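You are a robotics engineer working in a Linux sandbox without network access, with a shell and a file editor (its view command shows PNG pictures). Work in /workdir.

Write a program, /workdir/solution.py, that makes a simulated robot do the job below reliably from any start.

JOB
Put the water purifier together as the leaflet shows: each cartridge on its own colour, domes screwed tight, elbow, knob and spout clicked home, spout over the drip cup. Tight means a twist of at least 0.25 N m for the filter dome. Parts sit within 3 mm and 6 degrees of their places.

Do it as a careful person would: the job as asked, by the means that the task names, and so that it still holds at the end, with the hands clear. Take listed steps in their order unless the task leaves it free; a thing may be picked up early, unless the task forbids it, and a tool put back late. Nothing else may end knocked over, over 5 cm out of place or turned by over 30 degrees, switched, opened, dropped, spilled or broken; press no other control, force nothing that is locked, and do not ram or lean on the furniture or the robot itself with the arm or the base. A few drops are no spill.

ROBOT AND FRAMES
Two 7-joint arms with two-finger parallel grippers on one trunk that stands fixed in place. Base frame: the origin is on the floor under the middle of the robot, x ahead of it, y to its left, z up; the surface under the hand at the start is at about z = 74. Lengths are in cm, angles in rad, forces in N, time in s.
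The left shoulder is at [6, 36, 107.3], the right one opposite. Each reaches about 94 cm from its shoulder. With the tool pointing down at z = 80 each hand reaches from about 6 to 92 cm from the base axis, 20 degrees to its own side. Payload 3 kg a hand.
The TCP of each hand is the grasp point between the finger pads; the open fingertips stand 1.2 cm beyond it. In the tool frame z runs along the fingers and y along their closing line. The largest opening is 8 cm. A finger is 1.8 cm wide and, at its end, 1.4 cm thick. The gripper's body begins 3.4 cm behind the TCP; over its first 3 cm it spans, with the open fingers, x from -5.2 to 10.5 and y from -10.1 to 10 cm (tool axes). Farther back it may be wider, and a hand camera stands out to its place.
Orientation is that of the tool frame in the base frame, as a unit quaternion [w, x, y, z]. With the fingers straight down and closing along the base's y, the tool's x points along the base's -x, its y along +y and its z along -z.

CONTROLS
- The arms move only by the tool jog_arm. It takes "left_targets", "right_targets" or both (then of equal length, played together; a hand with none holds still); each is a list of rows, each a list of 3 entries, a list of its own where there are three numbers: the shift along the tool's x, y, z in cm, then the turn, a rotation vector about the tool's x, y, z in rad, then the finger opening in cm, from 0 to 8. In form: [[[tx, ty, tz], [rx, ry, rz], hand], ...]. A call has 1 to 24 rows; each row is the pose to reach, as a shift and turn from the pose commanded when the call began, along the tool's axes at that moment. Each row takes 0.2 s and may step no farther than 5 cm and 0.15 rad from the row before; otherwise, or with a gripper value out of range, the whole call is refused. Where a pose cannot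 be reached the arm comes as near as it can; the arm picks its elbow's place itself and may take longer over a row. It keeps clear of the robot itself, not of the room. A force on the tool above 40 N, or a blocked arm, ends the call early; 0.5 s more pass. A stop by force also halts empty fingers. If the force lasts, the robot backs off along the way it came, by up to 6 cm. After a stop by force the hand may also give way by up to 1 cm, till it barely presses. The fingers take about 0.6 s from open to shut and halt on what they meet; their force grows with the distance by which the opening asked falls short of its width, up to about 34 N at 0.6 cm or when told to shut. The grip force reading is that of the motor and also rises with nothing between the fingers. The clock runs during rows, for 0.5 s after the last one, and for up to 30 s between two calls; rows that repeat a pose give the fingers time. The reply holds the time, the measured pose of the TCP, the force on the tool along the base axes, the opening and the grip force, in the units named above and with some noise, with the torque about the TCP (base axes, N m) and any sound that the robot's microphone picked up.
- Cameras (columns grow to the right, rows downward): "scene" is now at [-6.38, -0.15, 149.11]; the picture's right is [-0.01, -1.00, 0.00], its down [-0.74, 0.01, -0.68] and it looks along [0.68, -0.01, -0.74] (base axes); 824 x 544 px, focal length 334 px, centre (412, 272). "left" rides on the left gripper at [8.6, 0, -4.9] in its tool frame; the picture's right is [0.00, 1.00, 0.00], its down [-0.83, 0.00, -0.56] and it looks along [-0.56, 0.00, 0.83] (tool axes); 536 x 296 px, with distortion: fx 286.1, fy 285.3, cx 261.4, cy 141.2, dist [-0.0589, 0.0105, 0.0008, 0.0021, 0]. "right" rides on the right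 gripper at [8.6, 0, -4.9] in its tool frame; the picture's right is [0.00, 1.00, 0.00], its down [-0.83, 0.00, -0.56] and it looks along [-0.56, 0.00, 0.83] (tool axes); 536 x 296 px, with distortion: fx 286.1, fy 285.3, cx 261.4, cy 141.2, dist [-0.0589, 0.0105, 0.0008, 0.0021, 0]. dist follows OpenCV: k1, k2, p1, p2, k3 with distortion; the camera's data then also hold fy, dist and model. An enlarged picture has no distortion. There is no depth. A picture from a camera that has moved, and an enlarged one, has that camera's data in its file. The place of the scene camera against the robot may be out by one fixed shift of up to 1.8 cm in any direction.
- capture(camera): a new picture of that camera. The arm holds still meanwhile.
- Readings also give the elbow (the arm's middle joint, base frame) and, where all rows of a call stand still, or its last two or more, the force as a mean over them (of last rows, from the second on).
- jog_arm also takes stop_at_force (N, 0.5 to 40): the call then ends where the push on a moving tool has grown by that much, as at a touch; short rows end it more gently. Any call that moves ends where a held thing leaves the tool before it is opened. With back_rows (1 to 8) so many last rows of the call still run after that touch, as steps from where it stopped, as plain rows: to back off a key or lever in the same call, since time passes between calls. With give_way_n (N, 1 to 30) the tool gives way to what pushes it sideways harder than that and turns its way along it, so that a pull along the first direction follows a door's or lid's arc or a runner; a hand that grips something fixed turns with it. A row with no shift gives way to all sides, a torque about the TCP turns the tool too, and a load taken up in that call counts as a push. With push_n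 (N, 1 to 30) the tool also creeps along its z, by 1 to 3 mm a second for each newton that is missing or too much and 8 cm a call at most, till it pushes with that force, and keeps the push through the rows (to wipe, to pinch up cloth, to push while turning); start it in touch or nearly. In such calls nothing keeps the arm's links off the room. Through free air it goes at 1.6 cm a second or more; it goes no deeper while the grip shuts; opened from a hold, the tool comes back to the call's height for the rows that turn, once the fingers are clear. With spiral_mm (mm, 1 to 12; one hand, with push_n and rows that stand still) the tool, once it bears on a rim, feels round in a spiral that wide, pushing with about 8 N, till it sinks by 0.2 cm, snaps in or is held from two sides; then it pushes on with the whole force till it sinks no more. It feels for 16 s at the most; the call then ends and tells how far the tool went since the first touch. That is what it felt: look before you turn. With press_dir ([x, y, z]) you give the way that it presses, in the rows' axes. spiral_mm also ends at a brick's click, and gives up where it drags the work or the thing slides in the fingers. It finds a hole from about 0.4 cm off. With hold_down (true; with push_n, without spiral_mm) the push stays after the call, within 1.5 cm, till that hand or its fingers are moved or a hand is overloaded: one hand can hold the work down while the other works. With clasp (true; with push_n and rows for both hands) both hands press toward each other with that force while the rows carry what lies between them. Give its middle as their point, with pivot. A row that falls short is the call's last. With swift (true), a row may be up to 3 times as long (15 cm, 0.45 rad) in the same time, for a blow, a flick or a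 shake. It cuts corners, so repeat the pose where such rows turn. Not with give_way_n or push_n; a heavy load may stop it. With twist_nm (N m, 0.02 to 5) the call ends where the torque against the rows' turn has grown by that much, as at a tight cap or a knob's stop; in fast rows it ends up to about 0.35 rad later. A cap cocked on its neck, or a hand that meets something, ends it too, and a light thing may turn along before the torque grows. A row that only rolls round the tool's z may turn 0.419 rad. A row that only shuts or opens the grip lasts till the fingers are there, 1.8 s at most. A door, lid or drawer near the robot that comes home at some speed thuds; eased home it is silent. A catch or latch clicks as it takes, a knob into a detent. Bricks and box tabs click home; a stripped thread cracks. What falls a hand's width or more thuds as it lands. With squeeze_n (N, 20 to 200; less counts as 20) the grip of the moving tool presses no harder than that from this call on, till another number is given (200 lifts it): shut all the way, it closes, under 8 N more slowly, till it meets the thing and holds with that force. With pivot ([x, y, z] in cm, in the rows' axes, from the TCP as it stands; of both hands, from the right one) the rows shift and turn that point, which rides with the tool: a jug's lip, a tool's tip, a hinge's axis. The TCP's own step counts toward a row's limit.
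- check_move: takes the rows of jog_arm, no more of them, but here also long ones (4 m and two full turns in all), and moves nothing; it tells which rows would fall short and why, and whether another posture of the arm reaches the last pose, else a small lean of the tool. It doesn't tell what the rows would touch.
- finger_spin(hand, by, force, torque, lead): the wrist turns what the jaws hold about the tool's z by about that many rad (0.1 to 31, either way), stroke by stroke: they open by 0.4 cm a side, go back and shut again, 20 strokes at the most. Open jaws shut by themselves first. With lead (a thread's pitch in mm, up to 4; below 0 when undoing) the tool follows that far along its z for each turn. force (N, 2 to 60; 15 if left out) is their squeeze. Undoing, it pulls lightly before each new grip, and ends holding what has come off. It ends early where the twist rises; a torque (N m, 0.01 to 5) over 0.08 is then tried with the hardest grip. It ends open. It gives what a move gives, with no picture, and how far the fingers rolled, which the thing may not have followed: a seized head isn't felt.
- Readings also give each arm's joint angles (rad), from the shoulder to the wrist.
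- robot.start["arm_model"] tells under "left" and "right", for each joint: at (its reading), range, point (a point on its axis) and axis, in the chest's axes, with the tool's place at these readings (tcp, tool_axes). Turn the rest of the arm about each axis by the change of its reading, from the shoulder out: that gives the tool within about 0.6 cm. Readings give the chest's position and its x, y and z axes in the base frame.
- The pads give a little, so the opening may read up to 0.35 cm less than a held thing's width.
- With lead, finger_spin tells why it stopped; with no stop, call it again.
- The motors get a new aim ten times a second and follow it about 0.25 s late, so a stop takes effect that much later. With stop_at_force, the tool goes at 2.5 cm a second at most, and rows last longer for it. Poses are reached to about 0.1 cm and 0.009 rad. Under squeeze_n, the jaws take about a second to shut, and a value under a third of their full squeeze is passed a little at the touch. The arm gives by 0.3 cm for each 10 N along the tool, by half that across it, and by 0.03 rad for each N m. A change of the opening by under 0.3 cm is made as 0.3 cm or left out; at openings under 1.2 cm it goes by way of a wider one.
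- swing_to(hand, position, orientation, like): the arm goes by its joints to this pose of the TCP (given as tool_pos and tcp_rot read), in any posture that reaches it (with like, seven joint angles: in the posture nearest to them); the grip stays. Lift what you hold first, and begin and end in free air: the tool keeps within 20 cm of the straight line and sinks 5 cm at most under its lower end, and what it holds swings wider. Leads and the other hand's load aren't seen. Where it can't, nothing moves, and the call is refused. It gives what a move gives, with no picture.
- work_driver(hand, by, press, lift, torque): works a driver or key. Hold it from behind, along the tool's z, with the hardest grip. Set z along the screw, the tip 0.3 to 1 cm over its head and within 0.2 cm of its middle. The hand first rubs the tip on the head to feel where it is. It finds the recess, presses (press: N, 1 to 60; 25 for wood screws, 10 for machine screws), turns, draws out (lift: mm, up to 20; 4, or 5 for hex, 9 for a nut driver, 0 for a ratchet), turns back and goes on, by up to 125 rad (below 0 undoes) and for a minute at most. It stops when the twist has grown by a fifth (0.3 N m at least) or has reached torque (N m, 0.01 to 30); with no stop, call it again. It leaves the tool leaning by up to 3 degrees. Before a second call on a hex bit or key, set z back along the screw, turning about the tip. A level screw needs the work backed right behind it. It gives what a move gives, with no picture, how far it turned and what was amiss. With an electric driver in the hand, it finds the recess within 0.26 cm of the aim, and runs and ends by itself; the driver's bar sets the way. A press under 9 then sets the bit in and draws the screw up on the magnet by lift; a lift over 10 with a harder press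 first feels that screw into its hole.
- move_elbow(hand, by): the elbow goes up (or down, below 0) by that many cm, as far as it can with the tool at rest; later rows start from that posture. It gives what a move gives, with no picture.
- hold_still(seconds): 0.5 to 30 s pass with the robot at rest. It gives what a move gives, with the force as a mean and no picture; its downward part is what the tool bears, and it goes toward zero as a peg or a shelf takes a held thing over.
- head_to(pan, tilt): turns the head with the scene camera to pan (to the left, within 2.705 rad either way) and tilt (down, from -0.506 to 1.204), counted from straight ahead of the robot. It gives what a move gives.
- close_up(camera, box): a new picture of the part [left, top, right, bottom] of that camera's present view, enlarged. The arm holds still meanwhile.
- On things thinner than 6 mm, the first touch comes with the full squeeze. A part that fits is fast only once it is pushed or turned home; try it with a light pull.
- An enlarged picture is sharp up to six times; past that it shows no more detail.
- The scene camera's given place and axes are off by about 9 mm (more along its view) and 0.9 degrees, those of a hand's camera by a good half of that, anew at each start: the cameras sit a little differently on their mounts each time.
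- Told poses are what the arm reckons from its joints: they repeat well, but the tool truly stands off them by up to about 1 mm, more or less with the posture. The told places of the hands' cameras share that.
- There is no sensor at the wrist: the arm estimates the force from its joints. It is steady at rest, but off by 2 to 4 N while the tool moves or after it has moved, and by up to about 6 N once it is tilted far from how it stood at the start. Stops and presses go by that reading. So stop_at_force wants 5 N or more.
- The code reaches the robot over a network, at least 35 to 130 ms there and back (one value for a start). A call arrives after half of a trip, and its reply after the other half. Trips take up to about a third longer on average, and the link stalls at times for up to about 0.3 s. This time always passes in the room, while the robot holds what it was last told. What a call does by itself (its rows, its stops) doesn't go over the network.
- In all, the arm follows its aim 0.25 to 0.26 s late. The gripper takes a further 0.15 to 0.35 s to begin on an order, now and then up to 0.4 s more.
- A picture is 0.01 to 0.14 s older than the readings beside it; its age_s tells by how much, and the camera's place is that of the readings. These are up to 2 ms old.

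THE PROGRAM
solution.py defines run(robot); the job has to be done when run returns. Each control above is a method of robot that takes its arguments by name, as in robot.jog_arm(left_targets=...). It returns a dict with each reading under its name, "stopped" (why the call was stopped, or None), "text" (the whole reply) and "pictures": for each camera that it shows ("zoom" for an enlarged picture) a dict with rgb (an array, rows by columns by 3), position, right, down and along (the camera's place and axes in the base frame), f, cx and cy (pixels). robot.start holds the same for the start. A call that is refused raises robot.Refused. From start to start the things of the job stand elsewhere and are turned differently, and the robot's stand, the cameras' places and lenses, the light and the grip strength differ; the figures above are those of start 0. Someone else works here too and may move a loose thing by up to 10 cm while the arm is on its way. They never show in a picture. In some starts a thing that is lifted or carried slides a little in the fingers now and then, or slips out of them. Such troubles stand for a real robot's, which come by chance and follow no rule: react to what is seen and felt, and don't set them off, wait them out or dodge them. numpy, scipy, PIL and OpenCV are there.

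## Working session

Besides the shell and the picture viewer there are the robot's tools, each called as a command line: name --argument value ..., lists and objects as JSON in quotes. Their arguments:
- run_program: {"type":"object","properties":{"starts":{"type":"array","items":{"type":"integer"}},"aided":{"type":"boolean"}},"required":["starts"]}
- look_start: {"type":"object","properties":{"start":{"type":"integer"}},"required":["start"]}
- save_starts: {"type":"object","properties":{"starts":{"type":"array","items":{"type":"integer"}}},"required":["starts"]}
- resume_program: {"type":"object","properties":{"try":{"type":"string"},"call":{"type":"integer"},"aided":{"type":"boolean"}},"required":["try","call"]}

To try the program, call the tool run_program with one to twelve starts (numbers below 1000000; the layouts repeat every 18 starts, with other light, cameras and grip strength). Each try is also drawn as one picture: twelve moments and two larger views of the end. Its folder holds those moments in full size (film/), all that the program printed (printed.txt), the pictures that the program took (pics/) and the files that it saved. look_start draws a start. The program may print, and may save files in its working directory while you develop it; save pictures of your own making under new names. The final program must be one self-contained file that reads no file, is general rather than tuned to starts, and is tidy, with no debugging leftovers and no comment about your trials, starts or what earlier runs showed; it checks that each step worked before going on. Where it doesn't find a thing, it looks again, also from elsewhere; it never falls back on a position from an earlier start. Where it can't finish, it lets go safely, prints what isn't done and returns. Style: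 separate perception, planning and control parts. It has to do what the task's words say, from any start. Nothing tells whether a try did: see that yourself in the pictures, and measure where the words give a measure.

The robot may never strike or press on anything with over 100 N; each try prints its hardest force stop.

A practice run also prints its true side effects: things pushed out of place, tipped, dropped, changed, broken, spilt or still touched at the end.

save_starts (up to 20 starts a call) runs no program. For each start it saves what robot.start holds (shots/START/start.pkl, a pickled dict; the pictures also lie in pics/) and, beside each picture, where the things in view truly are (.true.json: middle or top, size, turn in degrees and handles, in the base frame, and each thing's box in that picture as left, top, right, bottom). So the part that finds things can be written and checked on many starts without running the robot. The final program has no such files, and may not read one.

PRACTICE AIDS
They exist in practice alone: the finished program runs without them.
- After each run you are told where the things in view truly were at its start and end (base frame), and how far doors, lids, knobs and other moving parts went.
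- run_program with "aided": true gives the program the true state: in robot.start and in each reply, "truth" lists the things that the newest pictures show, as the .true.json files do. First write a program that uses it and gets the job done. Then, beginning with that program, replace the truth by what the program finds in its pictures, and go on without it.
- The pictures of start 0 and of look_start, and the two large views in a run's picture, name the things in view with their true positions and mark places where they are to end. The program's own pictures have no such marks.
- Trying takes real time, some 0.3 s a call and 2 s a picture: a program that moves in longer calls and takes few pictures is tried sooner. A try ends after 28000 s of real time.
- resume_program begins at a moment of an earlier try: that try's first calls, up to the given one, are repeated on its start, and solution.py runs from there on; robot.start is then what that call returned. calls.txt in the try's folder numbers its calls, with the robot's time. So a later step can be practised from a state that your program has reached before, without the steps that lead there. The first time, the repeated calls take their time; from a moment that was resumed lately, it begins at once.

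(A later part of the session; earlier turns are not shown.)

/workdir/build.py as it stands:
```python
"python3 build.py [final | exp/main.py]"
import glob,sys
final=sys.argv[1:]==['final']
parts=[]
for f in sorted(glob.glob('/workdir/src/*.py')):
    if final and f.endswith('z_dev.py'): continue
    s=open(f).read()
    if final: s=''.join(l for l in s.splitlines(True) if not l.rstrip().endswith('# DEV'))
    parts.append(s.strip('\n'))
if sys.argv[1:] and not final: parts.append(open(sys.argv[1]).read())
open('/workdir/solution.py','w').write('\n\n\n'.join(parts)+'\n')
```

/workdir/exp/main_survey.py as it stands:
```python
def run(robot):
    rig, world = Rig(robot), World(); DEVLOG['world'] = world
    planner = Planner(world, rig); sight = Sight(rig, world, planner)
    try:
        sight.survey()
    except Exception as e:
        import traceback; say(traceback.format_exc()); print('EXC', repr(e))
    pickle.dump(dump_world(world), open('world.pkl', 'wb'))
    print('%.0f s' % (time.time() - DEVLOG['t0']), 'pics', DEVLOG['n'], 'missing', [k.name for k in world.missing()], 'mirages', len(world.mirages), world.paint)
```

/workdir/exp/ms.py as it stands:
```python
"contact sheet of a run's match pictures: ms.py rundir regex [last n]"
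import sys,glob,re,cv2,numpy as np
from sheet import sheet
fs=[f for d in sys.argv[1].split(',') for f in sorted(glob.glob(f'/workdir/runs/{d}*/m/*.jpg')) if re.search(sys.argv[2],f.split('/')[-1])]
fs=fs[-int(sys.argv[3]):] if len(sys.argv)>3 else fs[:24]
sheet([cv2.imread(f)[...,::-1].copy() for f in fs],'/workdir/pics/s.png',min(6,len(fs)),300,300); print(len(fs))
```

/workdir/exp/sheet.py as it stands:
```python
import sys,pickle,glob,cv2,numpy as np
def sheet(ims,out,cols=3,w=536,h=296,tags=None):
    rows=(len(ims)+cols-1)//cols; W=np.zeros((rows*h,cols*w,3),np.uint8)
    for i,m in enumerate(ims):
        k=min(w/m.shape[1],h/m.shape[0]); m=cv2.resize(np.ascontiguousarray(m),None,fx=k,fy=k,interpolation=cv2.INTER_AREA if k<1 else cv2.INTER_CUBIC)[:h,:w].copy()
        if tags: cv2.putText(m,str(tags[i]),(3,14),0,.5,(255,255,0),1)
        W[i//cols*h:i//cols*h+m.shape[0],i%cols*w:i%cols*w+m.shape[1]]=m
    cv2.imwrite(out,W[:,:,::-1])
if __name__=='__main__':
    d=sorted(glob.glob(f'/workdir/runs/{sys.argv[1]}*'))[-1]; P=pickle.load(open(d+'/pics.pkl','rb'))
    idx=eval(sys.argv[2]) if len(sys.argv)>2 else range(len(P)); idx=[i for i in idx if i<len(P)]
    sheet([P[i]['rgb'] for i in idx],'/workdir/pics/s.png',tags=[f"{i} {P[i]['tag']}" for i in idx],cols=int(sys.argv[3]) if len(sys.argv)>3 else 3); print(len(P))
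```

```bash
cd /workdir && grep -h "mount\|calibrated\|^ *[0-9]* scene" runs/017_*/log.txt | cut -c1-230; cd exp && python3 ms.py 017_start36,017_start37 "calibrated|scene" 12
```

```text
  46 calibrated #17 purifier base 0.44 sh0.30 e7888879 [73.25, -5.88, 77.1] tilt 0 
  46 mount [ 0.358  0.081 -0.723 -0.006 -0.001 -0.003] rms [0.017, 0.011, 0.016, 0.031, 0.01, 0.01, 0.006, 0.01, 0.01, 0.011, 0.016, 0.009]
  78 calibrated #33 purifier base 0.48 sh0.36 e8787889 [73.21, -5.93, 77.1] tilt 0 
  78 mount [-0.085  0.37   0.004 -0.003  0.007 -0.005] rms [0.013, 0.007, 0.006, 0.014, 0.011, 0.018, 0.009, 0.008, 0.01, 0.009, 0.009, 0.022]
  80 scene #33 purifier base 0.65 sh1.00 e7776799 [73.21, -5.93, 77.1] tilt 0 
  47 calibrated #17 purifier base 0.41 sh0.35 e7787779 [52.25, -32.4, 77.11] tilt 0 
  47 mount [-0.06   0.179 -0.268 -0.01  -0.001  0.004] rms [0.022, 0.011, 0.011, 0.011, 0.014, 0.01, 0.008, 0.012, 0.012, 0.017, 0.012, 0.014]
  90 calibrated #33 purifier base 0.49 sh0.34 e7788898 [52.21, -32.43, 77.1] tilt 0 
  90 mount [ 0.206 -0.583 -1.003 -0.004 -0.009  0.007] rms [0.013, 0.013, 0.024, 0.023, 0.013, 0.014, 0.008, 0.013, 0.008, 0.013, 0.009, 0.012]
  93 scene #33 purifier base 0.63 sh1.00 e7776799 [52.21, -32.43, 77.1] tilt 0 
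  47 calibrated #17 purifier base 0.44 sh0.28 e8887879 [67.11, -18.73, 77.05] tilt 0 
  47 mount [-0.211  0.089 -0.324 -0.     0.001  0.002] rms [0.016, 0.013, 0.019, 0.016, 0.017, 0.009, 0.01, 0.013, 0.015, 0.045, 0.029, 0.022]
  82 calibrated #33 purifier base 0.50 sh0.34 e8888899 [67.17, -18.56, 77.1] tilt 0 
  82 mount [ 0.244 -0.377 -0.065 -0.001  0.002  0.002] rms [0.016, 0.013, 0.037, 0.014, 0.008, 0.013, 0.009, 0.01, 0.012, 0.009, 0.012, 0.008]
  84 scene #33 purifier base 0.68 sh1.00 e8786799 [67.17, -18.56, 77.1] tilt 0 
  49 calibrated #17 purifier base 0.41 sh0.41 e8788869 [56.27, -10.0, 77.1] tilt 0 
  49 mount [-0.165 -0.166 -0.042  0.001 -0.005 -0.009] rms [0.019, 0.008, 0.014, 0.01, 0.016, 0.008, 0.009, 0.013, 0.016, 0.009, 0.012, 0.011]
  87 calibrated #33 purifier base 0.49 sh0.30 e8887799 [56.29, -10.02, 77.1] tilt 0 
  87 mount [-0.306 -0.199  0.512  0.008  0.005 -0.014] rms [0.016, 0.016, 0.008, 0.012, 0.006, 0.009, 0.012, 0.03, 0.015, 0.009, 0.01, 0.007]
  89 scene #33 purifier base 0.59 sh1.00 e7575799 [56.29, -10.02, 77.1] tilt 0 
10
```

run_program --starts '[40,41,42,43,44,45,46,47,48,49,50,51]' --aided true

```text
start 40: the program ran to its end; ended at 120 s after 78 calls; force stops 0; side effects: none; picture: runs/018_start40/film.png
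truly, at the start (base frame, cm): purifier base middle [62.6, -27.3, 77.1], turned -99.0 degrees; sealing ring middle [46.6, -9.5, 75.7], turned -97.0 degrees; sediment cartridge middle [65.2, 13.1, 78.2], turned 76.0 degrees; cartridge stopper middle [50.1, -32.5, 75.2], turned 115.0 degrees; sealing ring middle [45.7, -17.0, 75.7], turned -97.0 degrees; carbon cartridge middle [50.2, 13.9, 78.2], turned -83.0 degrees; cartridge stopper middle [36.8, -35.2, 75.3], turned -148.0 degrees; sealing ring middle [44.8, -24.4, 75.7], turned -97.0 degrees; mineral cartridge middle [46.2, -1.2, 78.2], turned -106.0 degrees; cartridge stopper middle [37.8, -26.8, 75.3], turned -106.0 degrees; drip cup middle [54.0, -54.8, 74.9], turned -87.0 degrees; drip grid middle [41.1, -58.1, 75.1], turned -94.0 degrees; filter dome middle [58.3, -60.1, 76.7], turned -81.0 degrees; filter dome middle [69.6, -58.6, 76.7], turned -13.0 degrees; filter dome middle [79.3, -47.6, 76.7], turned -124.0 degrees; hose elbow middle [61.4, 3.5, 75.0], turned 41.0 degrees
truly, at the end (base frame, cm): purifier base middle [62.6, -27.3, 77.1], turned -99.0 degrees; sealing ring middle [46.6, -9.5, 75.7], turned -97.0 degrees; sediment cartridge middle [65.2, 13.1, 78.2], turned 76.0 degrees; cartridge stopper middle [50.1, -32.5, 75.2], turned 115.0 degrees; sealing ring middle [45.7, -17.0, 75.7], turned -97.0 degrees; carbon cartridge middle [50.2, 13.9, 78.2], turned -83.0 degrees; cartridge stopper middle [36.8, -35.2, 75.3], turned -148.0 degrees; sealing ring middle [44.8, -24.4, 75.7], turned -97.0 degrees; mineral cartridge middle [46.2, -1.2, 78.2], turned -106.0 degrees; cartridge stopper middle [37.8, -26.8, 75.3], turned -106.0 degrees; drip cup middle [54.0, -54.8, 74.9], turned -87.0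 degrees; drip grid middle [41.1, -58.1, 75.1], turned -94.0 degrees; filter dome middle [58.3, -60.1, 76.7], turned -81.0 degrees; filter dome middle [69.6, -58.6, 76.7], turned -13.0 degrees; filter dome middle [79.3, -47.6, 76.7], turned -124.0 degrees; hose elbow middle [61.4, 3.5, 75.0], turned 41.0 degrees
297 s pics 40 missing [] mirages 0 {1: 'black', 0: 'white', 2: 'orange'}

start 41: the program ran to its end; ended at 112 s after 81 calls; force stops 0; side effects: none; picture: runs/018_start41/film.png
truly, at the start (base frame, cm): purifier base middle [56.9, -22.4, 77.1], turned -85.0 degrees; sealing ring middle [37.8, -9.2, 75.7], turned -89.0 degrees; sediment cartridge middle [42.1, 11.0, 78.2], turned 77.0 degrees; cartridge stopper middle [44.0, -43.9, 75.3], turned -85.0 degrees; sealing ring middle [37.9, -16.7, 75.7], turned -89.0 degrees; carbon cartridge middle [50.1, 6.9, 78.2], turned 69.0 degrees; cartridge stopper middle [31.4, -31.9, 75.3], turned -29.0 degrees; sealing ring middle [38.1, -24.2, 75.7], turned -89.0 degrees; mineral cartridge middle [30.7, 2.5, 78.2], turned -99.0 degrees; cartridge stopper middle [50.2, -45.9, 75.3], turned -68.0 degrees; drip cup middle [56.8, -57.3, 74.9], turned -20.0 degrees; drip grid middle [47.3, -55.5, 75.1], turned 67.0 degrees; filter dome middle [66.0, -55.0, 76.7], turned 177.0 degrees; filter dome middle [57.2, -47.2, 80.2], turned -72.0 degrees; filter dome middle [74.2, -48.4, 76.7], turned -162.0 degrees; hose elbow middle [42.2, -1.3, 75.0], turned -34.0 degrees
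truly, at the end (base frame, cm): purifier base middle [56.9, -22.4, 77.1], turned -85.0 degrees; sealing ring middle [37.8, -9.2, 75.7], turned -89.0 degrees; sediment cartridge middle [42.1, 11.0, 78.2], turned 77.0 degrees; cartridge stopper middle [44.0, -43.9, 75.3], turned -85.0 degrees; sealing ring middle [37.9, -16.7, 75.7], turned -89.0 degrees; carbon cartridge middle [50.1, 6.9, 78.2], turned 69.0 degrees; cartridge stopper middle [31.4, -31.9, 75.3], turned -29.0 degrees; sealing ring middle [38.1, -24.2, 75.7], turned -89.0 degrees; mineral cartridge middle [30.7, 2.5, 78.2], turned -99.0 degrees; cartridge stopper middle [50.2, -45.9, 75.3], turned -68.0 degrees; drip cup middle [56.8, -57.3, 74.9], turned -20.0 degrees; drip grid middle [47.3, -55.5, 75.1], turned 67.0 degrees; filter dome middle [66.0, -55.0, 76.7], turned 177.0 degrees; filter dome middle [57.2, -47.2, 80.2], turned -72.0 degrees; filter dome middle [74.2, -48.4, 76.7], turned -162.0 degrees; hose elbow middle [42.2, -1.3, 75.0], turned -34.0 degrees
262 s pics 43 missing [] mirages 0 {1: 'black', 0: 'white', 2: 'orange'}

start 42: the program did not end by itself; ended at 68 s after 64 calls; force stops 0; side effects: none; picture: runs/018_start42/film.png
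truly, at the start (base frame, cm): purifier base middle [61.9, -27.6, 77.1], turned -87.0 degrees; sealing ring middle [45.3, -10.8, 75.7], turned -100.0 degrees; sediment cartridge middle [70.9, 5.5, 78.2], turned -59.0 degrees; cartridge stopper middle [31.0, -43.8, 75.3], turned -32.0 degrees; sealing ring middle [44.0, -18.2, 75.7], turned -100.0 degrees; carbon cartridge middle [60.8, -1.8, 78.2], turned -97.0 degrees; cartridge stopper middle [33.4, -37.8, 75.3], turned 59.0 degrees; sealing ring middle [42.8, -25.6, 75.7], turned -100.0 degrees; mineral cartridge middle [50.4, -1.7, 78.2], turned 36.0 degrees; cartridge stopper middle [64.8, -51.9, 75.3], turned 85.0 degrees; drip cup middle [48.4, -55.3, 74.9], turned 7.0 degrees; drip grid middle [37.6, -58.5, 75.1], turned -99.0 degrees; filter dome middle [50.2, -47.2, 80.2], turned -103.0 degrees; filter dome middle [57.4, -51.0, 80.2], turned -113.0 degrees; filter dome middle [74.3, -58.4, 76.7], turned -10.0 degrees; hose elbow middle [78.8, 2.0, 75.0], turned -92.0 degrees
truly, at the end (base frame, cm): purifier base middle [61.9, -27.6, 77.1], turned -87.0 degrees; sealing ring middle [45.3, -10.8, 75.7], turned -100.0 degrees; sediment cartridge middle [70.9, 5.5, 78.2], turned -59.0 degrees; cartridge stopper middle [31.0, -43.8, 75.3], turned -32.0 degrees; sealing ring middle [44.0, -18.2, 75.7], turned -100.0 degrees; carbon cartridge middle [60.8, -1.8, 78.2], turned -97.0 degrees; cartridge stopper middle [33.4, -37.8, 75.3], turned 59.0 degrees; sealing ring middle [42.8, -25.6, 75.7], turned -100.0 degrees; mineral cartridge middle [50.4, -1.7, 78.2], turned 36.0 degrees; cartridge stopper middle [64.8, -51.9, 75.3], turned 85.0 degrees; drip cup middle [48.4, -55.3, 74.9], turned 7.0 degrees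; drip grid middle [37.6, -58.5, 75.1], turned -99.0 degrees; filter dome middle [50.2, -47.2, 80.2], turned -103.0 degrees; filter dome middle [57.4, -51.0, 80.2], turned -113.0 degrees; filter dome middle [74.3, -58.4, 76.7], turned -10.0 degrees; hose elbow middle [78.8, 2.0, 75.0], turned -92.0 degrees

start 43: the program ran to its end; ended at 80 s after 64 calls; force stops 0; side effects: none; picture: runs/018_start43/film.png
truly, at the start (base frame, cm): purifier base middle [57.2, -22.7, 77.1], turned -96.0 degrees; sealing ring middle [42.5, -7.5, 75.7], turned -99.0 degrees; sediment cartridge middle [55.6, 1.6, 78.2], turned -40.0 degrees; cartridge stopper middle [46.7, 2.2, 75.3], turned 136.0 degrees; sealing ring middle [41.4, -14.9, 75.7], turned -99.0 degrees; carbon cartridge middle [52.4, 17.0, 78.2], turned 57.0 degrees; cartridge stopper middle [31.3, -43.4, 75.3], turned 35.0 degrees; sealing ring middle [40.2, -22.4, 75.7], turned -99.0 degrees; mineral cartridge middle [58.3, 9.0, 78.2], turned 171.0 degrees; cartridge stopper middle [32.6, -20.1, 75.3], turned 74.0 degrees; drip cup middle [60.2, -58.0, 74.9], turned 26.0 degrees; drip grid middle [33.6, -53.3, 75.1], turned 112.0 degrees; filter dome middle [48.4, -53.4, 76.7], turned 88.0 degrees; filter dome middle [53.7, -46.0, 76.7], turned 84.0 degrees; filter dome middle [77.3, -50.6, 76.7], turned 72.0 degrees; hose elbow middle [71.6, -21.3, 75.0], turned -94.0 degrees
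truly, at the end (base frame, cm): purifier base middle [57.2, -22.7, 77.1], turned -96.0 degrees; sealing ring middle [42.5, -7.5, 75.7], turned -99.0 degrees; sediment cartridge middle [55.6, 1.6, 78.2], turned -40.0 degrees; cartridge stopper middle [46.7, 2.2, 75.3], turned 136.0 degrees; sealing ring middle [41.4, -14.9, 75.7], turned -99.0 degrees; carbon cartridge middle [52.4, 17.0, 78.2], turned 57.0 degrees; cartridge stopper middle [31.3, -43.4, 75.3], turned 35.0 degrees; sealing ring middle [40.2, -22.4, 75.7], turned -99.0 degrees; mineral cartridge middle [58.3, 9.0, 78.2], turned 171.0 degrees; cartridge stopper middle [32.6, -20.1, 75.3], turned 74.0 degrees; drip cup middle [60.2, -58.0, 74.9], turned 26.0 degrees; drip grid middle [33.6, -53.3, 75.1], turned 112.0 degrees; filter dome middle [48.4, -53.4, 76.7], turned 88.0 degrees; filter dome middle [53.7, -46.0, 76.7], turned 84.0 degrees; filter dome middle [77.3, -50.6, 76.7], turned 72.0 degrees; hose elbow middle [71.6, -21.3, 75.0], turned -94.0 degrees
245 s pics 33 missing [] mirages 0 {1: 'black', 0: 'white', 2: 'orange'}

start 44: the program ran to its end; ended at 126 s after 86 calls; force stops 0; side effects: none; picture: runs/018_start44/film.png
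truly, at the start (base frame, cm): purifier base middle [73.2, 3.8, 77.1], turned -76.0 degrees; sealing ring middle [51.0, 12.5, 75.7], turned -76.0 degrees; sediment cartridge middle [61.5, 22.4, 78.2], turned 112.0 degrees; cartridge stopper middle [56.3, -9.2, 76.1], turned -76.0 degrees; sealing ring middle [52.8, 5.2, 75.7], turned -76.0 degrees; carbon cartridge middle [53.3, 25.8, 78.2], turned -19.0 degrees; cartridge stopper middle [61.7, -8.0, 75.3], turned -166.0 degrees; sealing ring middle [54.5, -2.1, 75.7], turned -76.0 degrees; mineral cartridge middle [51.8, 36.9, 78.2], turned -67.0 degrees; cartridge stopper middle [72.5, -29.5, 75.3], turned 68.0 degrees; drip cup middle [89.6, -14.9, 74.9], turned 38.0 degrees; drip grid middle [60.7, -33.9, 75.1], turned -59.0 degrees; filter dome middle [68.6, -19.3, 80.2], turned -88.0 degrees; filter dome middle [78.0, -18.2, 80.2], turned -84.0 degrees; filter dome middle [82.3, -29.1, 76.7], turned 144.0 degrees; hose elbow middle [45.1, 19.8, 75.0], turned 86.0 degrees
truly, at the end (base frame, cm): purifier base middle [73.2, 3.8, 77.1], turned -76.0 degrees; sealing ring middle [51.0, 12.5, 75.7], turned -76.0 degrees; sediment cartridge middle [61.5, 22.4, 78.2], turned 112.0 degrees; cartridge stopper middle [56.3, -9.2, 76.1], turned -76.0 degrees; sealing ring middle [52.8, 5.2, 75.7], turned -76.0 degrees; carbon cartridge middle [53.3, 25.8, 78.2], turned -19.0 degrees; cartridge stopper middle [61.7, -8.0, 75.3], turned -166.0 degrees; sealing ring middle [54.5, -2.1, 75.7], turned -76.0 degrees; mineral cartridge middle [51.8, 36.9, 78.2], turned -67.0 degrees; cartridge stopper middle [72.5, -29.5, 75.3], turned 68.0 degrees; drip cup middle [89.6, -14.9, 74.9], turned 38.0 degrees; drip grid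 middle [60.7, -33.9, 75.1], turned -59.0 degrees; filter dome middle [68.6, -19.3, 80.2], turned -88.0 degrees; filter dome middle [78.0, -18.2, 80.2], turned -84.0 degrees; filter dome middle [82.3, -29.1, 76.7], turned 144.0 degrees; hose elbow middle [45.1, 19.8, 75.0], turned 86.0 degrees
310 s pics 43 missing [] mirages 0 {1: 'black', 0: 'white', 2: 'orange'}

start 45: the program did not end by itself; ended at 61 s after 59 calls; force stops 0; side effects: none; picture: runs/018_start45/film.png
truly, at the start (base frame, cm): purifier base middle [65.1, -0.9, 77.1], turned -83.0 degrees; sealing ring middle [46.0, 8.6, 75.7], turned -78.0 degrees; sediment cartridge middle [43.0, 28.1, 78.2], turned -109.0 degrees; cartridge stopper middle [80.4, -34.6, 75.2], turned -154.0 degrees; sealing ring middle [47.5, 1.2, 75.7], turned -78.0 degrees; carbon cartridge middle [46.8, 17.7, 78.2], turned 148.0 degrees; cartridge stopper middle [43.2, -13.2, 75.3], turned -49.0 degrees; sealing ring middle [49.1, -6.1, 75.7], turned -78.0 degrees; mineral cartridge middle [56.5, 31.3, 78.2], turned -78.0 degrees; cartridge stopper middle [47.4, -22.3, 75.3], turned 122.0 degrees; drip cup middle [50.0, -39.4, 74.9], turned 89.0 degrees; drip grid middle [57.9, -37.2, 75.1], turned -78.0 degrees; filter dome middle [67.0, -27.4, 76.7], turned 119.0 degrees; filter dome middle [78.6, -25.7, 76.7], turned -171.0 degrees; filter dome middle [91.1, -23.9, 76.7], turned 153.0 degrees; hose elbow middle [81.2, -6.1, 75.0], turned 86.0 degrees
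truly, at the end (base frame, cm): purifier base middle [65.1, -0.9, 77.1], turned -83.0 degrees; sealing ring middle [46.0, 8.6, 75.7], turned -78.0 degrees; sediment cartridge middle [43.0, 28.1, 78.2], turned -109.0 degrees; cartridge stopper middle [80.4, -34.6, 75.2], turned -154.0 degrees; sealing ring middle [47.5, 1.2, 75.7], turned -78.0 degrees; carbon cartridge middle [46.8, 17.7, 78.2], turned 148.0 degrees; cartridge stopper middle [43.2, -13.2, 75.3], turned -49.0 degrees; sealing ring middle [49.1, -6.1, 75.7], turned -78.0 degrees; mineral cartridge middle [56.5, 31.3, 78.2], turned -78.0 degrees; cartridge stopper middle [47.4, -22.3, 75.3], turned 122.0 degrees; drip cup middle [50.0, -39.4, 74.9], turned 89.0 degrees; drip grid middle [57.9, -37.2, 75.1], turned -78.0 degrees; filter dome middle [67.0, -27.4, 76.7], turned 119.0 degrees; filter dome middle [78.6, -25.7, 76.7], turned -171.0 degrees; filter dome middle [91.1, -23.9, 76.7], turned 153.0 degrees; hose elbow middle [81.2, -6.1, 75.0], turned 86.0 degrees

start 46: the program did not end by itself; ended at 60 s after 60 calls; force stops 0; side effects: none; picture: runs/018_start46/film.png
truly, at the start (base frame, cm): purifier base middle [59.5, -18.9, 77.1], turned -90.0 degrees; sealing ring middle [37.3, -4.1, 75.7], turned -89.0 degrees; sediment cartridge middle [35.6, 3.5, 78.2], turned -80.0 degrees; cartridge stopper middle [30.4, -23.6, 75.3], turned -119.0 degrees; sealing ring middle [37.4, -11.6, 75.7], turned -89.0 degrees; carbon cartridge middle [45.6, 4.3, 78.2], turned -43.0 degrees; cartridge stopper middle [39.2, -42.7, 75.9], turned 92.0 degrees; sealing ring middle [37.5, -19.1, 75.7], turned -89.0 degrees; mineral cartridge middle [33.7, 14.9, 78.2],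 turned 78.0 degrees; cartridge stopper middle [28.4, -38.9, 75.3], turned 35.0 degrees; drip cup middle [49.1, -51.9, 74.9], turned 70.0 degrees; drip grid middle [60.3, -40.5, 75.1], turned 135.0 degrees; filter dome middle [49.0, -42.8, 76.7], turned 82.0 degrees; filter dome middle [62.2, -51.6, 76.7], turned -54.0 degrees; filter dome middle [75.7, -43.4, 76.7], turned -21.0 degrees; hose elbow middle [68.2, 14.4, 75.0], turned 69.0 degrees
truly, at the end (base frame, cm): purifier base middle [59.5, -18.9, 77.1], turned -90.0 degrees; sealing ring middle [37.3, -4.1, 75.7], turned -89.0 degrees; sediment cartridge middle [35.6, 3.5, 78.2], turned -80.0 degrees; cartridge stopper middle [30.4, -23.6, 75.3], turned -119.0 degrees; sealing ring middle [37.4, -11.6, 75.7], turned -89.0 degrees; carbon cartridge middle [45.6, 4.3, 78.2], turned -43.0 degrees; cartridge stopper middle [39.2, -42.7, 75.9], turned 92.0 degrees; sealing ring middle [37.5, -19.1, 75.7], turned -89.0 degrees; mineral cartridge middle [33.7, 14.9, 78.2], turned 78.0 degrees; cartridge stopper middle [28.4, -38.9, 75.3], turned 35.0 degrees; drip cup middle [49.1, -51.9, 74.9], turned 70.0 degrees; drip grid middle [60.3, -40.5, 75.1], turned 135.0 degrees; filter dome middle [49.0, -42.8, 76.7], turned 82.0 degrees; filter dome middle [62.2, -51.6, 76.7], turned -54.0 degrees; filter dome middle [75.7, -43.4, 76.7], turned -21.0 degrees; hose elbow middle [68.2, 14.4, 75.0], turned 69.0 degrees

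start 47: the program ran to its end; ended at 132 s after 96 calls; force stops 0; side effects: none; picture: runs/018_start47/film.png
truly, at the start (base frame, cm): purifier base middle [72.8, -22.3, 77.1], turned -100.0 degrees; sealing ring middle [57.2, -4.1, 75.7], turned -96.0 degrees; sediment cartridge middle [66.1, 16.2, 78.2], turned 61.0 degrees; cartridge stopper middle [52.7, -40.8, 75.8], turned 17.0 degrees; sealing ring middle [56.4, -11.6, 75.7], turned -96.0 degrees; carbon cartridge middle [72.8, -3.0, 78.2], turned 82.0 degrees; cartridge stopper middle [48.3, -9.6, 75.3], turned 44.0 degrees; sealing ring middle [55.7, -19.1, 75.7], turned -96.0 degrees; mineral cartridge middle [55.9, 4.2, 78.2], turned 1.0 degrees; cartridge stopper middle [75.4, -55.0, 75.3], turned 140.0 degrees; drip cup middle [48.4, -51.8, 74.9], turned -156.0 degrees; drip grid middle [68.7, -50.5, 75.1], turned -30.0 degrees; filter dome middle [67.7, -42.0, 80.2], turned -100.0 degrees; filter dome middle [90.6, -52.2, 76.7], turned 8.0 degrees; filter dome middle [79.5, -47.8, 80.2], turned -123.0 degrees; hose elbow middle [75.7, 11.9, 75.0], turned 83.0 degrees
truly, at the end (base frame, cm): purifier base middle [72.8, -22.3, 77.1], turned -100.0 degrees; sealing ring middle [57.2, -4.1, 75.7], turned -96.0 degrees; sediment cartridge middle [66.1, 16.2, 78.2], turned 61.0 degrees; cartridge stopper middle [52.7, -40.8, 75.8], turned 17.0 degrees; sealing ring middle [56.4, -11.6, 75.7], turned -96.0 degrees; carbon cartridge middle [72.8, -3.0, 78.2], turned 82.0 degrees; cartridge stopper middle [48.3, -9.6, 75.3], turned 44.0 degrees; sealing ring middle [55.7, -19.1, 75.7], turned -96.0 degrees; mineral cartridge middle [55.9, 4.2, 78.2], turned 1.0 degrees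; cartridge stopper middle [75.4, -55.0, 75.3], turned 140.0 degrees; drip cup middle [48.4, -51.8, 74.9], turned -156.0 degrees; drip grid middle [68.7, -50.5, 75.1], turned -30.0 degrees; filter dome middle [67.7, -42.0, 80.2], turned -100.0 degrees; filter dome middle [90.6, -52.2, 76.7], turned 8.0 degrees; filter dome middle [79.5, -47.8, 80.2], turned -123.0 degrees; hose elbow middle [75.7, 11.9, 75.0], turned 83.0 degrees
295 s pics 41 missing [] mirages 0 {1: 'black', 0: 'white', 2: 'orange'}

start 48: the program ran to its end; ended at 118 s after 77 calls; force stops 0; side effects: none; picture: runs/018_start48/film.png
truly, at the start (base frame, cm): purifier base middle [59.7, -3.1, 77.1], turned -75.0 degrees; sealing ring middle [40.2, 5.2, 75.7], turned -77.0 degrees; sediment cartridge middle [45.7, 18.8, 78.2], turned 47.0 degrees; cartridge stopper middle [35.5, -1.0, 75.3], turned -77.0 degrees; sealing ring middle [41.9, -2.1, 75.7], turned -77.0 degrees; carbon cartridge middle [38.6, 26.0, 78.2], turned -137.0 degrees; cartridge stopper middle [38.8, -19.0, 75.2], turned 33.0 degrees; sealing ring middle [43.7, -9.4, 75.7], turned -77.0 degrees; mineral cartridge middle [35.5, -6.8, 78.2], turned -67.0 degrees; cartridge stopper middle [75.6, -35.7, 75.3], turned 134.0 degrees; drip cup middle [64.6, -32.6, 74.9], turned -156.0 degrees; drip grid middle [57.8, -40.4, 75.1], turned 103.0 degrees; filter dome middle [63.7, -24.1, 80.2], turned -104.0 degrees; filter dome middle [73.0, -25.9, 76.7], turned 9.0 degrees; filter dome middle [82.8, -24.7, 76.7], turned -155.0 degrees; hose elbow middle [32.8, 14.2, 75.0], turned 56.0 degrees
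truly, at the end (base frame, cm): purifier base middle [59.7, -3.1, 77.1], turned -75.0 degrees; sealing ring middle [40.2, 5.2, 75.7], turned -77.0 degrees; sediment cartridge middle [45.7, 18.8, 78.2], turned 47.0 degrees; cartridge stopper middle [35.5, -1.0, 75.3], turned -77.0 degrees; sealing ring middle [41.9, -2.1, 75.7], turned -77.0 degrees; carbon cartridge middle [38.6, 26.0, 78.2], turned -137.0 degrees; cartridge stopper middle [38.8, -19.0, 75.2], turned 33.0 degrees; sealing ring middle [43.7, -9.4, 75.7], turned -77.0 degrees; mineral cartridge middle [35.5, -6.8, 78.2], turned -67.0 degrees; cartridge stopper middle [75.6, -35.7, 75.3], turned 134.0 degrees; drip cup middle [64.6, -32.6, 74.9], turned -156.0 degrees; drip grid middle [57.8, -40.4, 75.1], turned 103.0 degrees; filter dome middle [63.7, -24.1, 80.2], turned -104.0 degrees; filter dome middle [73.0, -25.9, 76.7], turned 9.0 degrees; filter dome middle [82.8, -24.7, 76.7], turned -155.0 degrees; hose elbow middle [32.8, 14.2, 75.0], turned 56.0 degrees
302 s pics 41 missing [] mirages 0 {1: 'black', 0: 'white', 2: 'orange'}

start 49: the program ran to its end; ended at 162 s after 105 calls; force stops 0; side effects: none; picture: runs/018_start49/film.png
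truly, at the start (base frame, cm): purifier base middle [50.2, -34.9, 77.1], turned -105.0 degrees; sealing ring middle [36.5, -16.5, 75.7], turned -105.0 degrees; sediment cartridge middle [39.7, 0.1, 78.2], turned 90.0 degrees; cartridge stopper middle [32.4, -53.5, 75.3], turned -52.0 degrees; sealing ring middle [34.6, -23.8, 75.7], turned -105.0 degrees; carbon cartridge middle [60.7, -2.1, 78.2], turned 3.0 degrees; cartridge stopper middle [24.6, -38.3, 75.3], turned 180.0 degrees; sealing ring middle [32.7, -31.0, 75.7], turned -105.0 degrees; mineral cartridge middle [40.1, 8.2, 78.2], turned 1.0 degrees; cartridge stopper middle [38.6, -65.1, 75.3], turned 109.0 degrees; drip cup middle [44.1, -69.5, 74.9], turned 74.0 degrees; filter dome middle [70.3, -61.0, 76.7], turned -160.0 degrees; filter dome middle [40.8, -53.3, 76.7], turned -127.0 degrees; filter dome middle [57.4, -58.6, 80.2], turned -99.0 degrees; hose elbow middle [49.4, -13.6, 75.0], turned -63.0 degrees; curved spout middle [48.7, 5.0, 75.3], turned -108.0 degrees
truly, at the end (base frame, cm): purifier base middle [50.2, -34.9, 77.1], turned -105.0 degrees; sealing ring middle [36.5, -16.5, 75.7], turned -105.0 degrees; sediment cartridge middle [39.7, 0.1, 78.2], turned 90.0 degrees; cartridge stopper middle [32.4, -53.5, 75.3], turned -52.0 degrees; sealing ring middle [34.6, -23.8, 75.7], turned -105.0 degrees; carbon cartridge middle [60.7, -2.1, 78.2], turned 3.0 degrees; cartridge stopper middle [24.6, -38.3, 75.3], turned 180.0 degrees; sealing ring middle [32.7, -31.0, 75.7], turned -105.0 degrees; mineral cartridge middle [40.1, 8.2, 78.2], turned 1.0 degrees; cartridge stopper middle [38.6, -65.1, 75.3], turned 109.0 degrees; drip cup middle [44.1, -69.5, 74.9], turned 74.0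 degrees; drip grid middle [25.7, -63.2, 75.1], turned -172.0 degrees; filter dome middle [70.3, -61.0, 76.7], turned -160.0 degrees; filter dome middle [40.8, -53.3, 76.7], turned -127.0 degrees; filter dome middle [57.4, -58.6, 80.2], turned -99.0 degrees; hose elbow middle [49.4, -13.6, 75.0], turned -63.0 degrees
357 s pics 49 missing [] mirages 0 {1: 'black', 0: 'white', 2: 'orange'}

start 50: the program ran to its end; ended at 104 s after 82 calls; force stops 0; side effects: none; picture: runs/018_start50/film.png
truly, at the start (base frame, cm): purifier base middle [60.3, -23.7, 77.1], turned -92.0 degrees; sealing ring middle [41.6, -8.2, 75.7], turned -99.0 degrees; sediment cartridge middle [46.9, 4.9, 78.2], turned -107.0 degrees; cartridge stopper middle [44.8, -30.8, 75.2], turned 77.0 degrees; sealing ring middle [40.4, -15.6, 75.7], turned -99.0 degrees; carbon cartridge middle [58.1, -1.2, 78.2], turned -8.0 degrees; cartridge stopper middle [32.6, -16.6, 75.3], turned -4.0 degrees; sealing ring middle [39.2, -23.0, 75.7], turned -99.0 degrees; mineral cartridge middle [49.1, 11.6, 78.2], turned 112.0 degrees; cartridge stopper middle [63.0, -44.4, 75.3], turned -166.0 degrees; drip cup middle [29.1, -54.6, 74.9], turned -14.0 degrees; drip grid middle [36.0, -55.2, 75.1], turned -99.0 degrees; filter dome middle [44.0, -52.7, 76.7], turned -31.0 degrees; filter dome middle [54.7, -55.3, 76.7], turned -161.0 degrees; filter dome middle [71.7, -51.7, 76.7], turned 125.0 degrees; hose elbow middle [56.0, 8.2, 75.0], turned -36.0 degrees
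truly, at the end (base frame, cm): purifier base middle [60.3, -23.7, 77.1], turned -92.0 degrees; sealing ring middle [41.6, -8.2, 75.7], turned -99.0 degrees; sediment cartridge middle [46.9, 4.9, 78.2], turned -107.0 degrees; cartridge stopper middle [44.8, -30.8, 75.2], turned 77.0 degrees; sealing ring middle [40.4, -15.6, 75.7], turned -99.0 degrees; carbon cartridge middle [58.1, -1.2, 78.2], turned -8.0 degrees; cartridge stopper middle [32.6, -16.6, 75.3], turned -4.0 degrees; sealing ring middle [39.2, -23.0, 75.7], turned -99.0 degrees; mineral cartridge middle [49.1, 11.6, 78.2], turned 112.0 degrees; drip cup middle [29.1, -54.6, 74.9], turned -14.0 degrees; drip grid middle [36.0, -55.2, 75.1], turned -99.0 degrees; filter dome middle [44.0, -52.7, 76.7], turned -31.0 degrees; hose elbow middle [56.0, 8.2, 75.0], turned -36.0 degrees; curved spout middle [72.6, 5.3, 76.4], turned -18.0 degrees; tap knob middle [29.6, -38.0, 75.0], turned 25.0 degrees; seal board middle [38.6, -26.7, 74.9], turned -99.0 degrees
289 s pics 39 missing [] mirages 0 {1: 'black', 0: 'white', 2: 'orange'}

start 51: the program ran to its end; ended at 157 s after 98 calls; force stops 0; side effects: none; picture: runs/018_start51/film.png
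truly, at the start (base frame, cm): purifier base middle [57.7, -25.3, 77.1], turned -97.0 degrees; sealing ring middle [38.2, -10.3, 75.7], turned -94.0 degrees; sediment cartridge middle [33.7, 0.0, 78.2], turned -7.0 degrees; cartridge stopper middle [28.3, -56.0, 75.3], turned 148.0 degrees; sealing ring middle [37.7, -17.7, 75.7], turned -94.0 degrees; carbon cartridge middle [42.8, 3.5, 78.2], turned 79.0 degrees; cartridge stopper middle [42.2, -42.6, 75.2], turned 45.0 degrees; sealing ring middle [37.2, -25.2, 75.7], turned -94.0 degrees; mineral cartridge middle [47.6, 11.7, 78.2], turned -60.0 degrees; drip cup middle [46.9, -51.9, 74.9], turned -88.0 degrees; drip grid middle [36.1, -59.4, 75.1], turned -92.0 degrees; filter dome middle [53.6, -61.6, 76.7], turned 90.0 degrees; filter dome middle [52.3, -44.9, 80.2], turned -95.0 degrees; filter dome middle [70.6, -56.2, 76.7], turned -98.0 degrees; hose elbow middle [75.2, 5.1, 75.0], turned -146.0 degrees; curved spout middle [64.7, 9.0, 75.6], turned -44.0 degrees
truly, at the end (base frame, cm): purifier base middle [57.7, -25.3, 77.1], turned -97.0 degrees; sealing ring middle [38.2, -10.3, 75.7], turned -94.0 degrees; sediment cartridge middle [33.7, 0.0, 78.2], turned -7.0 degrees; cartridge stopper middle [28.3, -56.0, 75.3], turned 148.0 degrees; sealing ring middle [37.7, -17.7, 75.7], turned -94.0 degrees; carbon cartridge middle [42.8, 3.5, 78.2], turned 79.0 degrees; cartridge stopper middle [42.2, -42.6, 75.2], turned 45.0 degrees; sealing ring middle [37.2, -25.2, 75.7], turned -94.0 degrees; mineral cartridge middle [47.6, 11.7, 78.2], turned -60.0 degrees; cartridge stopper middle [61.2, -48.7, 75.3], turned 155.0 degrees; drip cup middle [46.9, -51.9, 74.9], turned -88.0 degrees; drip grid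 middle [36.1, -59.4, 75.1], turned -92.0 degrees; filter dome middle [53.6, -61.6, 76.7], turned 90.0 degrees; filter dome middle [52.3, -44.9, 80.2], turned -95.0 degrees; filter dome middle [70.6, -56.2, 76.7], turned -98.0 degrees; hose elbow middle [75.2, 5.1, 75.0], turned -146.0 degrees
347 s pics 49 missing [] mirages 0 {1: 'black', 0: 'white', 2: 'orange'}
```

run_program --starts '[52,53]' --aided true

```text
start 52: the program ran to its end; ended at 95 s after 70 calls; force stops 0; side effects: none; picture: runs/019_start52/film.png
truly, at the start (base frame, cm): purifier base middle [65.0, -16.1, 77.1], turned -88.0 degrees; sealing ring middle [47.9, -3.7, 75.7], turned -87.0 degrees; sediment cartridge middle [47.3, 5.0, 78.2], turned -24.0 degrees; cartridge stopper middle [44.1, -31.0, 75.3], turned -57.0 degrees; sealing ring middle [48.4, -11.2, 75.7], turned -87.0 degrees; carbon cartridge middle [80.8, -13.3, 78.2], turned 76.0 degrees; cartridge stopper middle [62.1, -51.6, 75.3], turned 148.0 degrees; sealing ring middle [48.8, -18.7, 75.7], turned -87.0 degrees; mineral cartridge middle [46.0, 11.4, 78.2], turned -12.0 degrees; cartridge stopper middle [81.2, -25.9, 75.3], turned -152.0 degrees; drip cup middle [47.1, -51.0, 74.9], turned -128.0 degrees; drip grid middle [69.8, -51.9, 75.1], turned -160.0 degrees; filter dome middle [64.4, -37.3, 76.7], turned 89.0 degrees; filter dome middle [76.4, -39.9, 76.7], turned -11.0 degrees; filter dome middle [89.8, -42.1, 76.7], turned -119.0 degrees; hose elbow middle [63.3, 1.4, 75.0], turned 27.0 degrees
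truly, at the end (base frame, cm): purifier base middle [65.0, -16.1, 77.1], turned -88.0 degrees; sealing ring middle [47.9, -3.7, 75.7], turned -87.0 degrees; sediment cartridge middle [47.3, 5.0, 78.2], turned -24.0 degrees; cartridge stopper middle [44.1, -31.0, 75.3], turned -57.0 degrees; sealing ring middle [48.4, -11.2, 75.7], turned -87.0 degrees; carbon cartridge middle [80.8, -13.3, 78.2], turned 76.0 degrees; cartridge stopper middle [62.1, -51.6, 75.3], turned 148.0 degrees; sealing ring middle [48.8, -18.7, 75.7], turned -87.0 degrees; mineral cartridge middle [46.0, 11.4, 78.2], turned -12.0 degrees; cartridge stopper middle [81.2, -25.9, 75.3], turned -152.0 degrees; drip cup middle [47.1, -51.0, 74.9], turned -128.0 degrees; drip grid middle [69.8, -51.9, 75.1], turned -160.0 degrees; filter dome middle [64.4, -37.3, 76.7], turned 89.0 degrees; filter dome middle [76.4, -39.9, 76.7], turned -11.0 degrees; filter dome middle [89.8, -42.1, 76.7], turned -119.0 degrees; hose elbow middle [63.3, 1.4, 75.0], turned 27.0 degrees
126 s pics 37 missing [] mirages 0 {1: 'black', 0: 'white', 2: 'orange'}

start 53: the program ran to its end; ended at 115 s after 76 calls; force stops 0; side effects: none; picture: runs/019_start53/film.png
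truly, at the start (base frame, cm): purifier base middle [68.5, -20.9, 77.1], turned -93.0 degrees; sealing ring middle [50.9, -8.0, 75.7], turned -92.0 degrees; sediment cartridge middle [52.9, 2.3, 78.2], turned -173.0 degrees; cartridge stopper middle [43.3, -33.2, 75.3], turned 175.0 degrees; sealing ring middle [50.6, -15.5, 75.7], turned -92.0 degrees; carbon cartridge middle [86.3, 10.3, 78.2], turned -29.0 degrees; cartridge stopper middle [44.3, -8.2, 75.3], turned 26.0 degrees; sealing ring middle [50.3, -23.0, 75.7], turned -92.0 degrees; mineral cartridge middle [45.1, 2.9, 78.2], turned -42.0 degrees; cartridge stopper middle [40.7, -38.3, 75.3], turned 122.0 degrees; drip cup middle [59.8, -42.6, 74.9], turned 138.0 degrees; drip grid middle [45.5, -55.6, 75.1], turned 149.0 degrees; filter dome middle [77.8, -55.7, 76.7], turned -38.0 degrees; filter dome middle [71.8, -43.6, 76.7], turned 87.0 degrees; filter dome middle [68.8, -53.6, 76.7], turned -54.0 degrees; hose elbow middle [52.7, 9.7, 75.0], turned 103.0 degrees
truly, at the end (base frame, cm): purifier base middle [68.5, -20.9, 77.1], turned -93.0 degrees; sealing ring middle [50.9, -8.0, 75.7], turned -92.0 degrees; sediment cartridge middle [52.9, 2.3, 78.2], turned -173.0 degrees; cartridge stopper middle [43.3, -33.2, 75.3], turned 175.0 degrees; sealing ring middle [50.6, -15.5, 75.7], turned -92.0 degrees; carbon cartridge middle [86.3, 10.3, 78.2], turned -29.0 degrees; cartridge stopper middle [44.3, -8.2, 75.3], turned 26.0 degrees; sealing ring middle [50.3, -23.0, 75.7], turned -92.0 degrees; mineral cartridge middle [45.1, 2.9, 78.2], turned -42.0 degrees; cartridge stopper middle [40.7, -38.3, 75.3], turned 122.0 degrees; drip cup middle [59.8, -42.6, 74.9], turned 138.0 degrees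; drip grid middle [45.5, -55.6, 75.1], turned 149.0 degrees; filter dome middle [77.8, -55.7, 76.7], turned -38.0 degrees; filter dome middle [71.8, -43.6, 76.7], turned 87.0 degrees; filter dome middle [68.8, -53.6, 76.7], turned -54.0 degrees; hose elbow middle [52.7, 9.7, 75.0], turned 103.0 degrees
142 s pics 39 missing [] mirages 0 {1: 'black', 0: 'white', 2: 'orange'}
```

```bash
cd /workdir && for s in 42 45 46; do echo "== $s"; cat runs/018_start$s/printed.txt | tail -3 | cut -c1-200; tail -2 runs/018_start$s/log.txt | cut -c1-160; tail -1 runs/018_start$s/calls.txt | cut -c1-160; done; cat /sys/fs/cgroup/memory.max /sys/fs/cgroup/memory.peak 2>/dev/null; cat /sys/fs/cgroup/memory.events 2>/dev/null; free -m; df -h /workdir | tail -1; du -sh runs
```

```text
== 42
 244 find #33 filter dome 0.18 sh0.93 e4421086 [78.04, -38.42, 76.8] tilt 91 
 244 find #33 knob 0.34 sh0.62 e0065799 [58.96, -58.46, 74.98] tilt 1 
64 67.7 s close_up
== 45
 109 find #33 black cartridge 0.78 sh1.00 e9998999 [46.87, 17.8, 78.24] tilt 1 
 110 find #33 orange cartridge 0.85 sh1.00 e9999999 [56.69, 31.35, 78.24] tilt 1 
59 60.7 s close_up
== 46
  93 calibrated #33 purifier base 0.52 sh0.49 e8788889 [59.58, -18.9, 77.1] tilt 0 
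  93 mount [-0.014 -0.18   0.292 -0.005 -0.009  0.001] rms [0.012, 0.011, 0.021, 0.017, 0.009, 0.013, 0.006, 0.011, 0.01, 0.008, 0.008, 0.012]
60 60.1 s close_up
               total        used        free      shared  buff/cache   available
Mem:            3984         344        3654          13         207        3640
Swap:              0           0           0
/dev/vda        252G  2.8G   79G   4% /
1.2G	runs
```

```bash
cd /workdir && (dmesg 2>/dev/null | grep -i -E "oom|killed" | tail -4 | cut -c1-220); sed -i "s/print('%.0f s' % (time.time() - DEVLOG\['t0'\]), 'pics'/import resource; print('%.0f s %d MB' % (time.time() - DEVLOG['t0'], resource.getrusage(resource.RUSAGE_SELF).ru_maxrss \/ 1024), 'pics'/" exp/main_survey.py && python3 build.py exp/main_survey.py && tail -2 solution.py | cut -c1-200
```

```text
    import resource; print('%.0f s %d MB' % (time.time() - DEVLOG['t0'], resource.getrusage(resource.RUSAGE_SELF).ru_maxrss / 1024), 'pics', DEVLOG['n'], 'missing', [k.name for k in world.missing()], 
```

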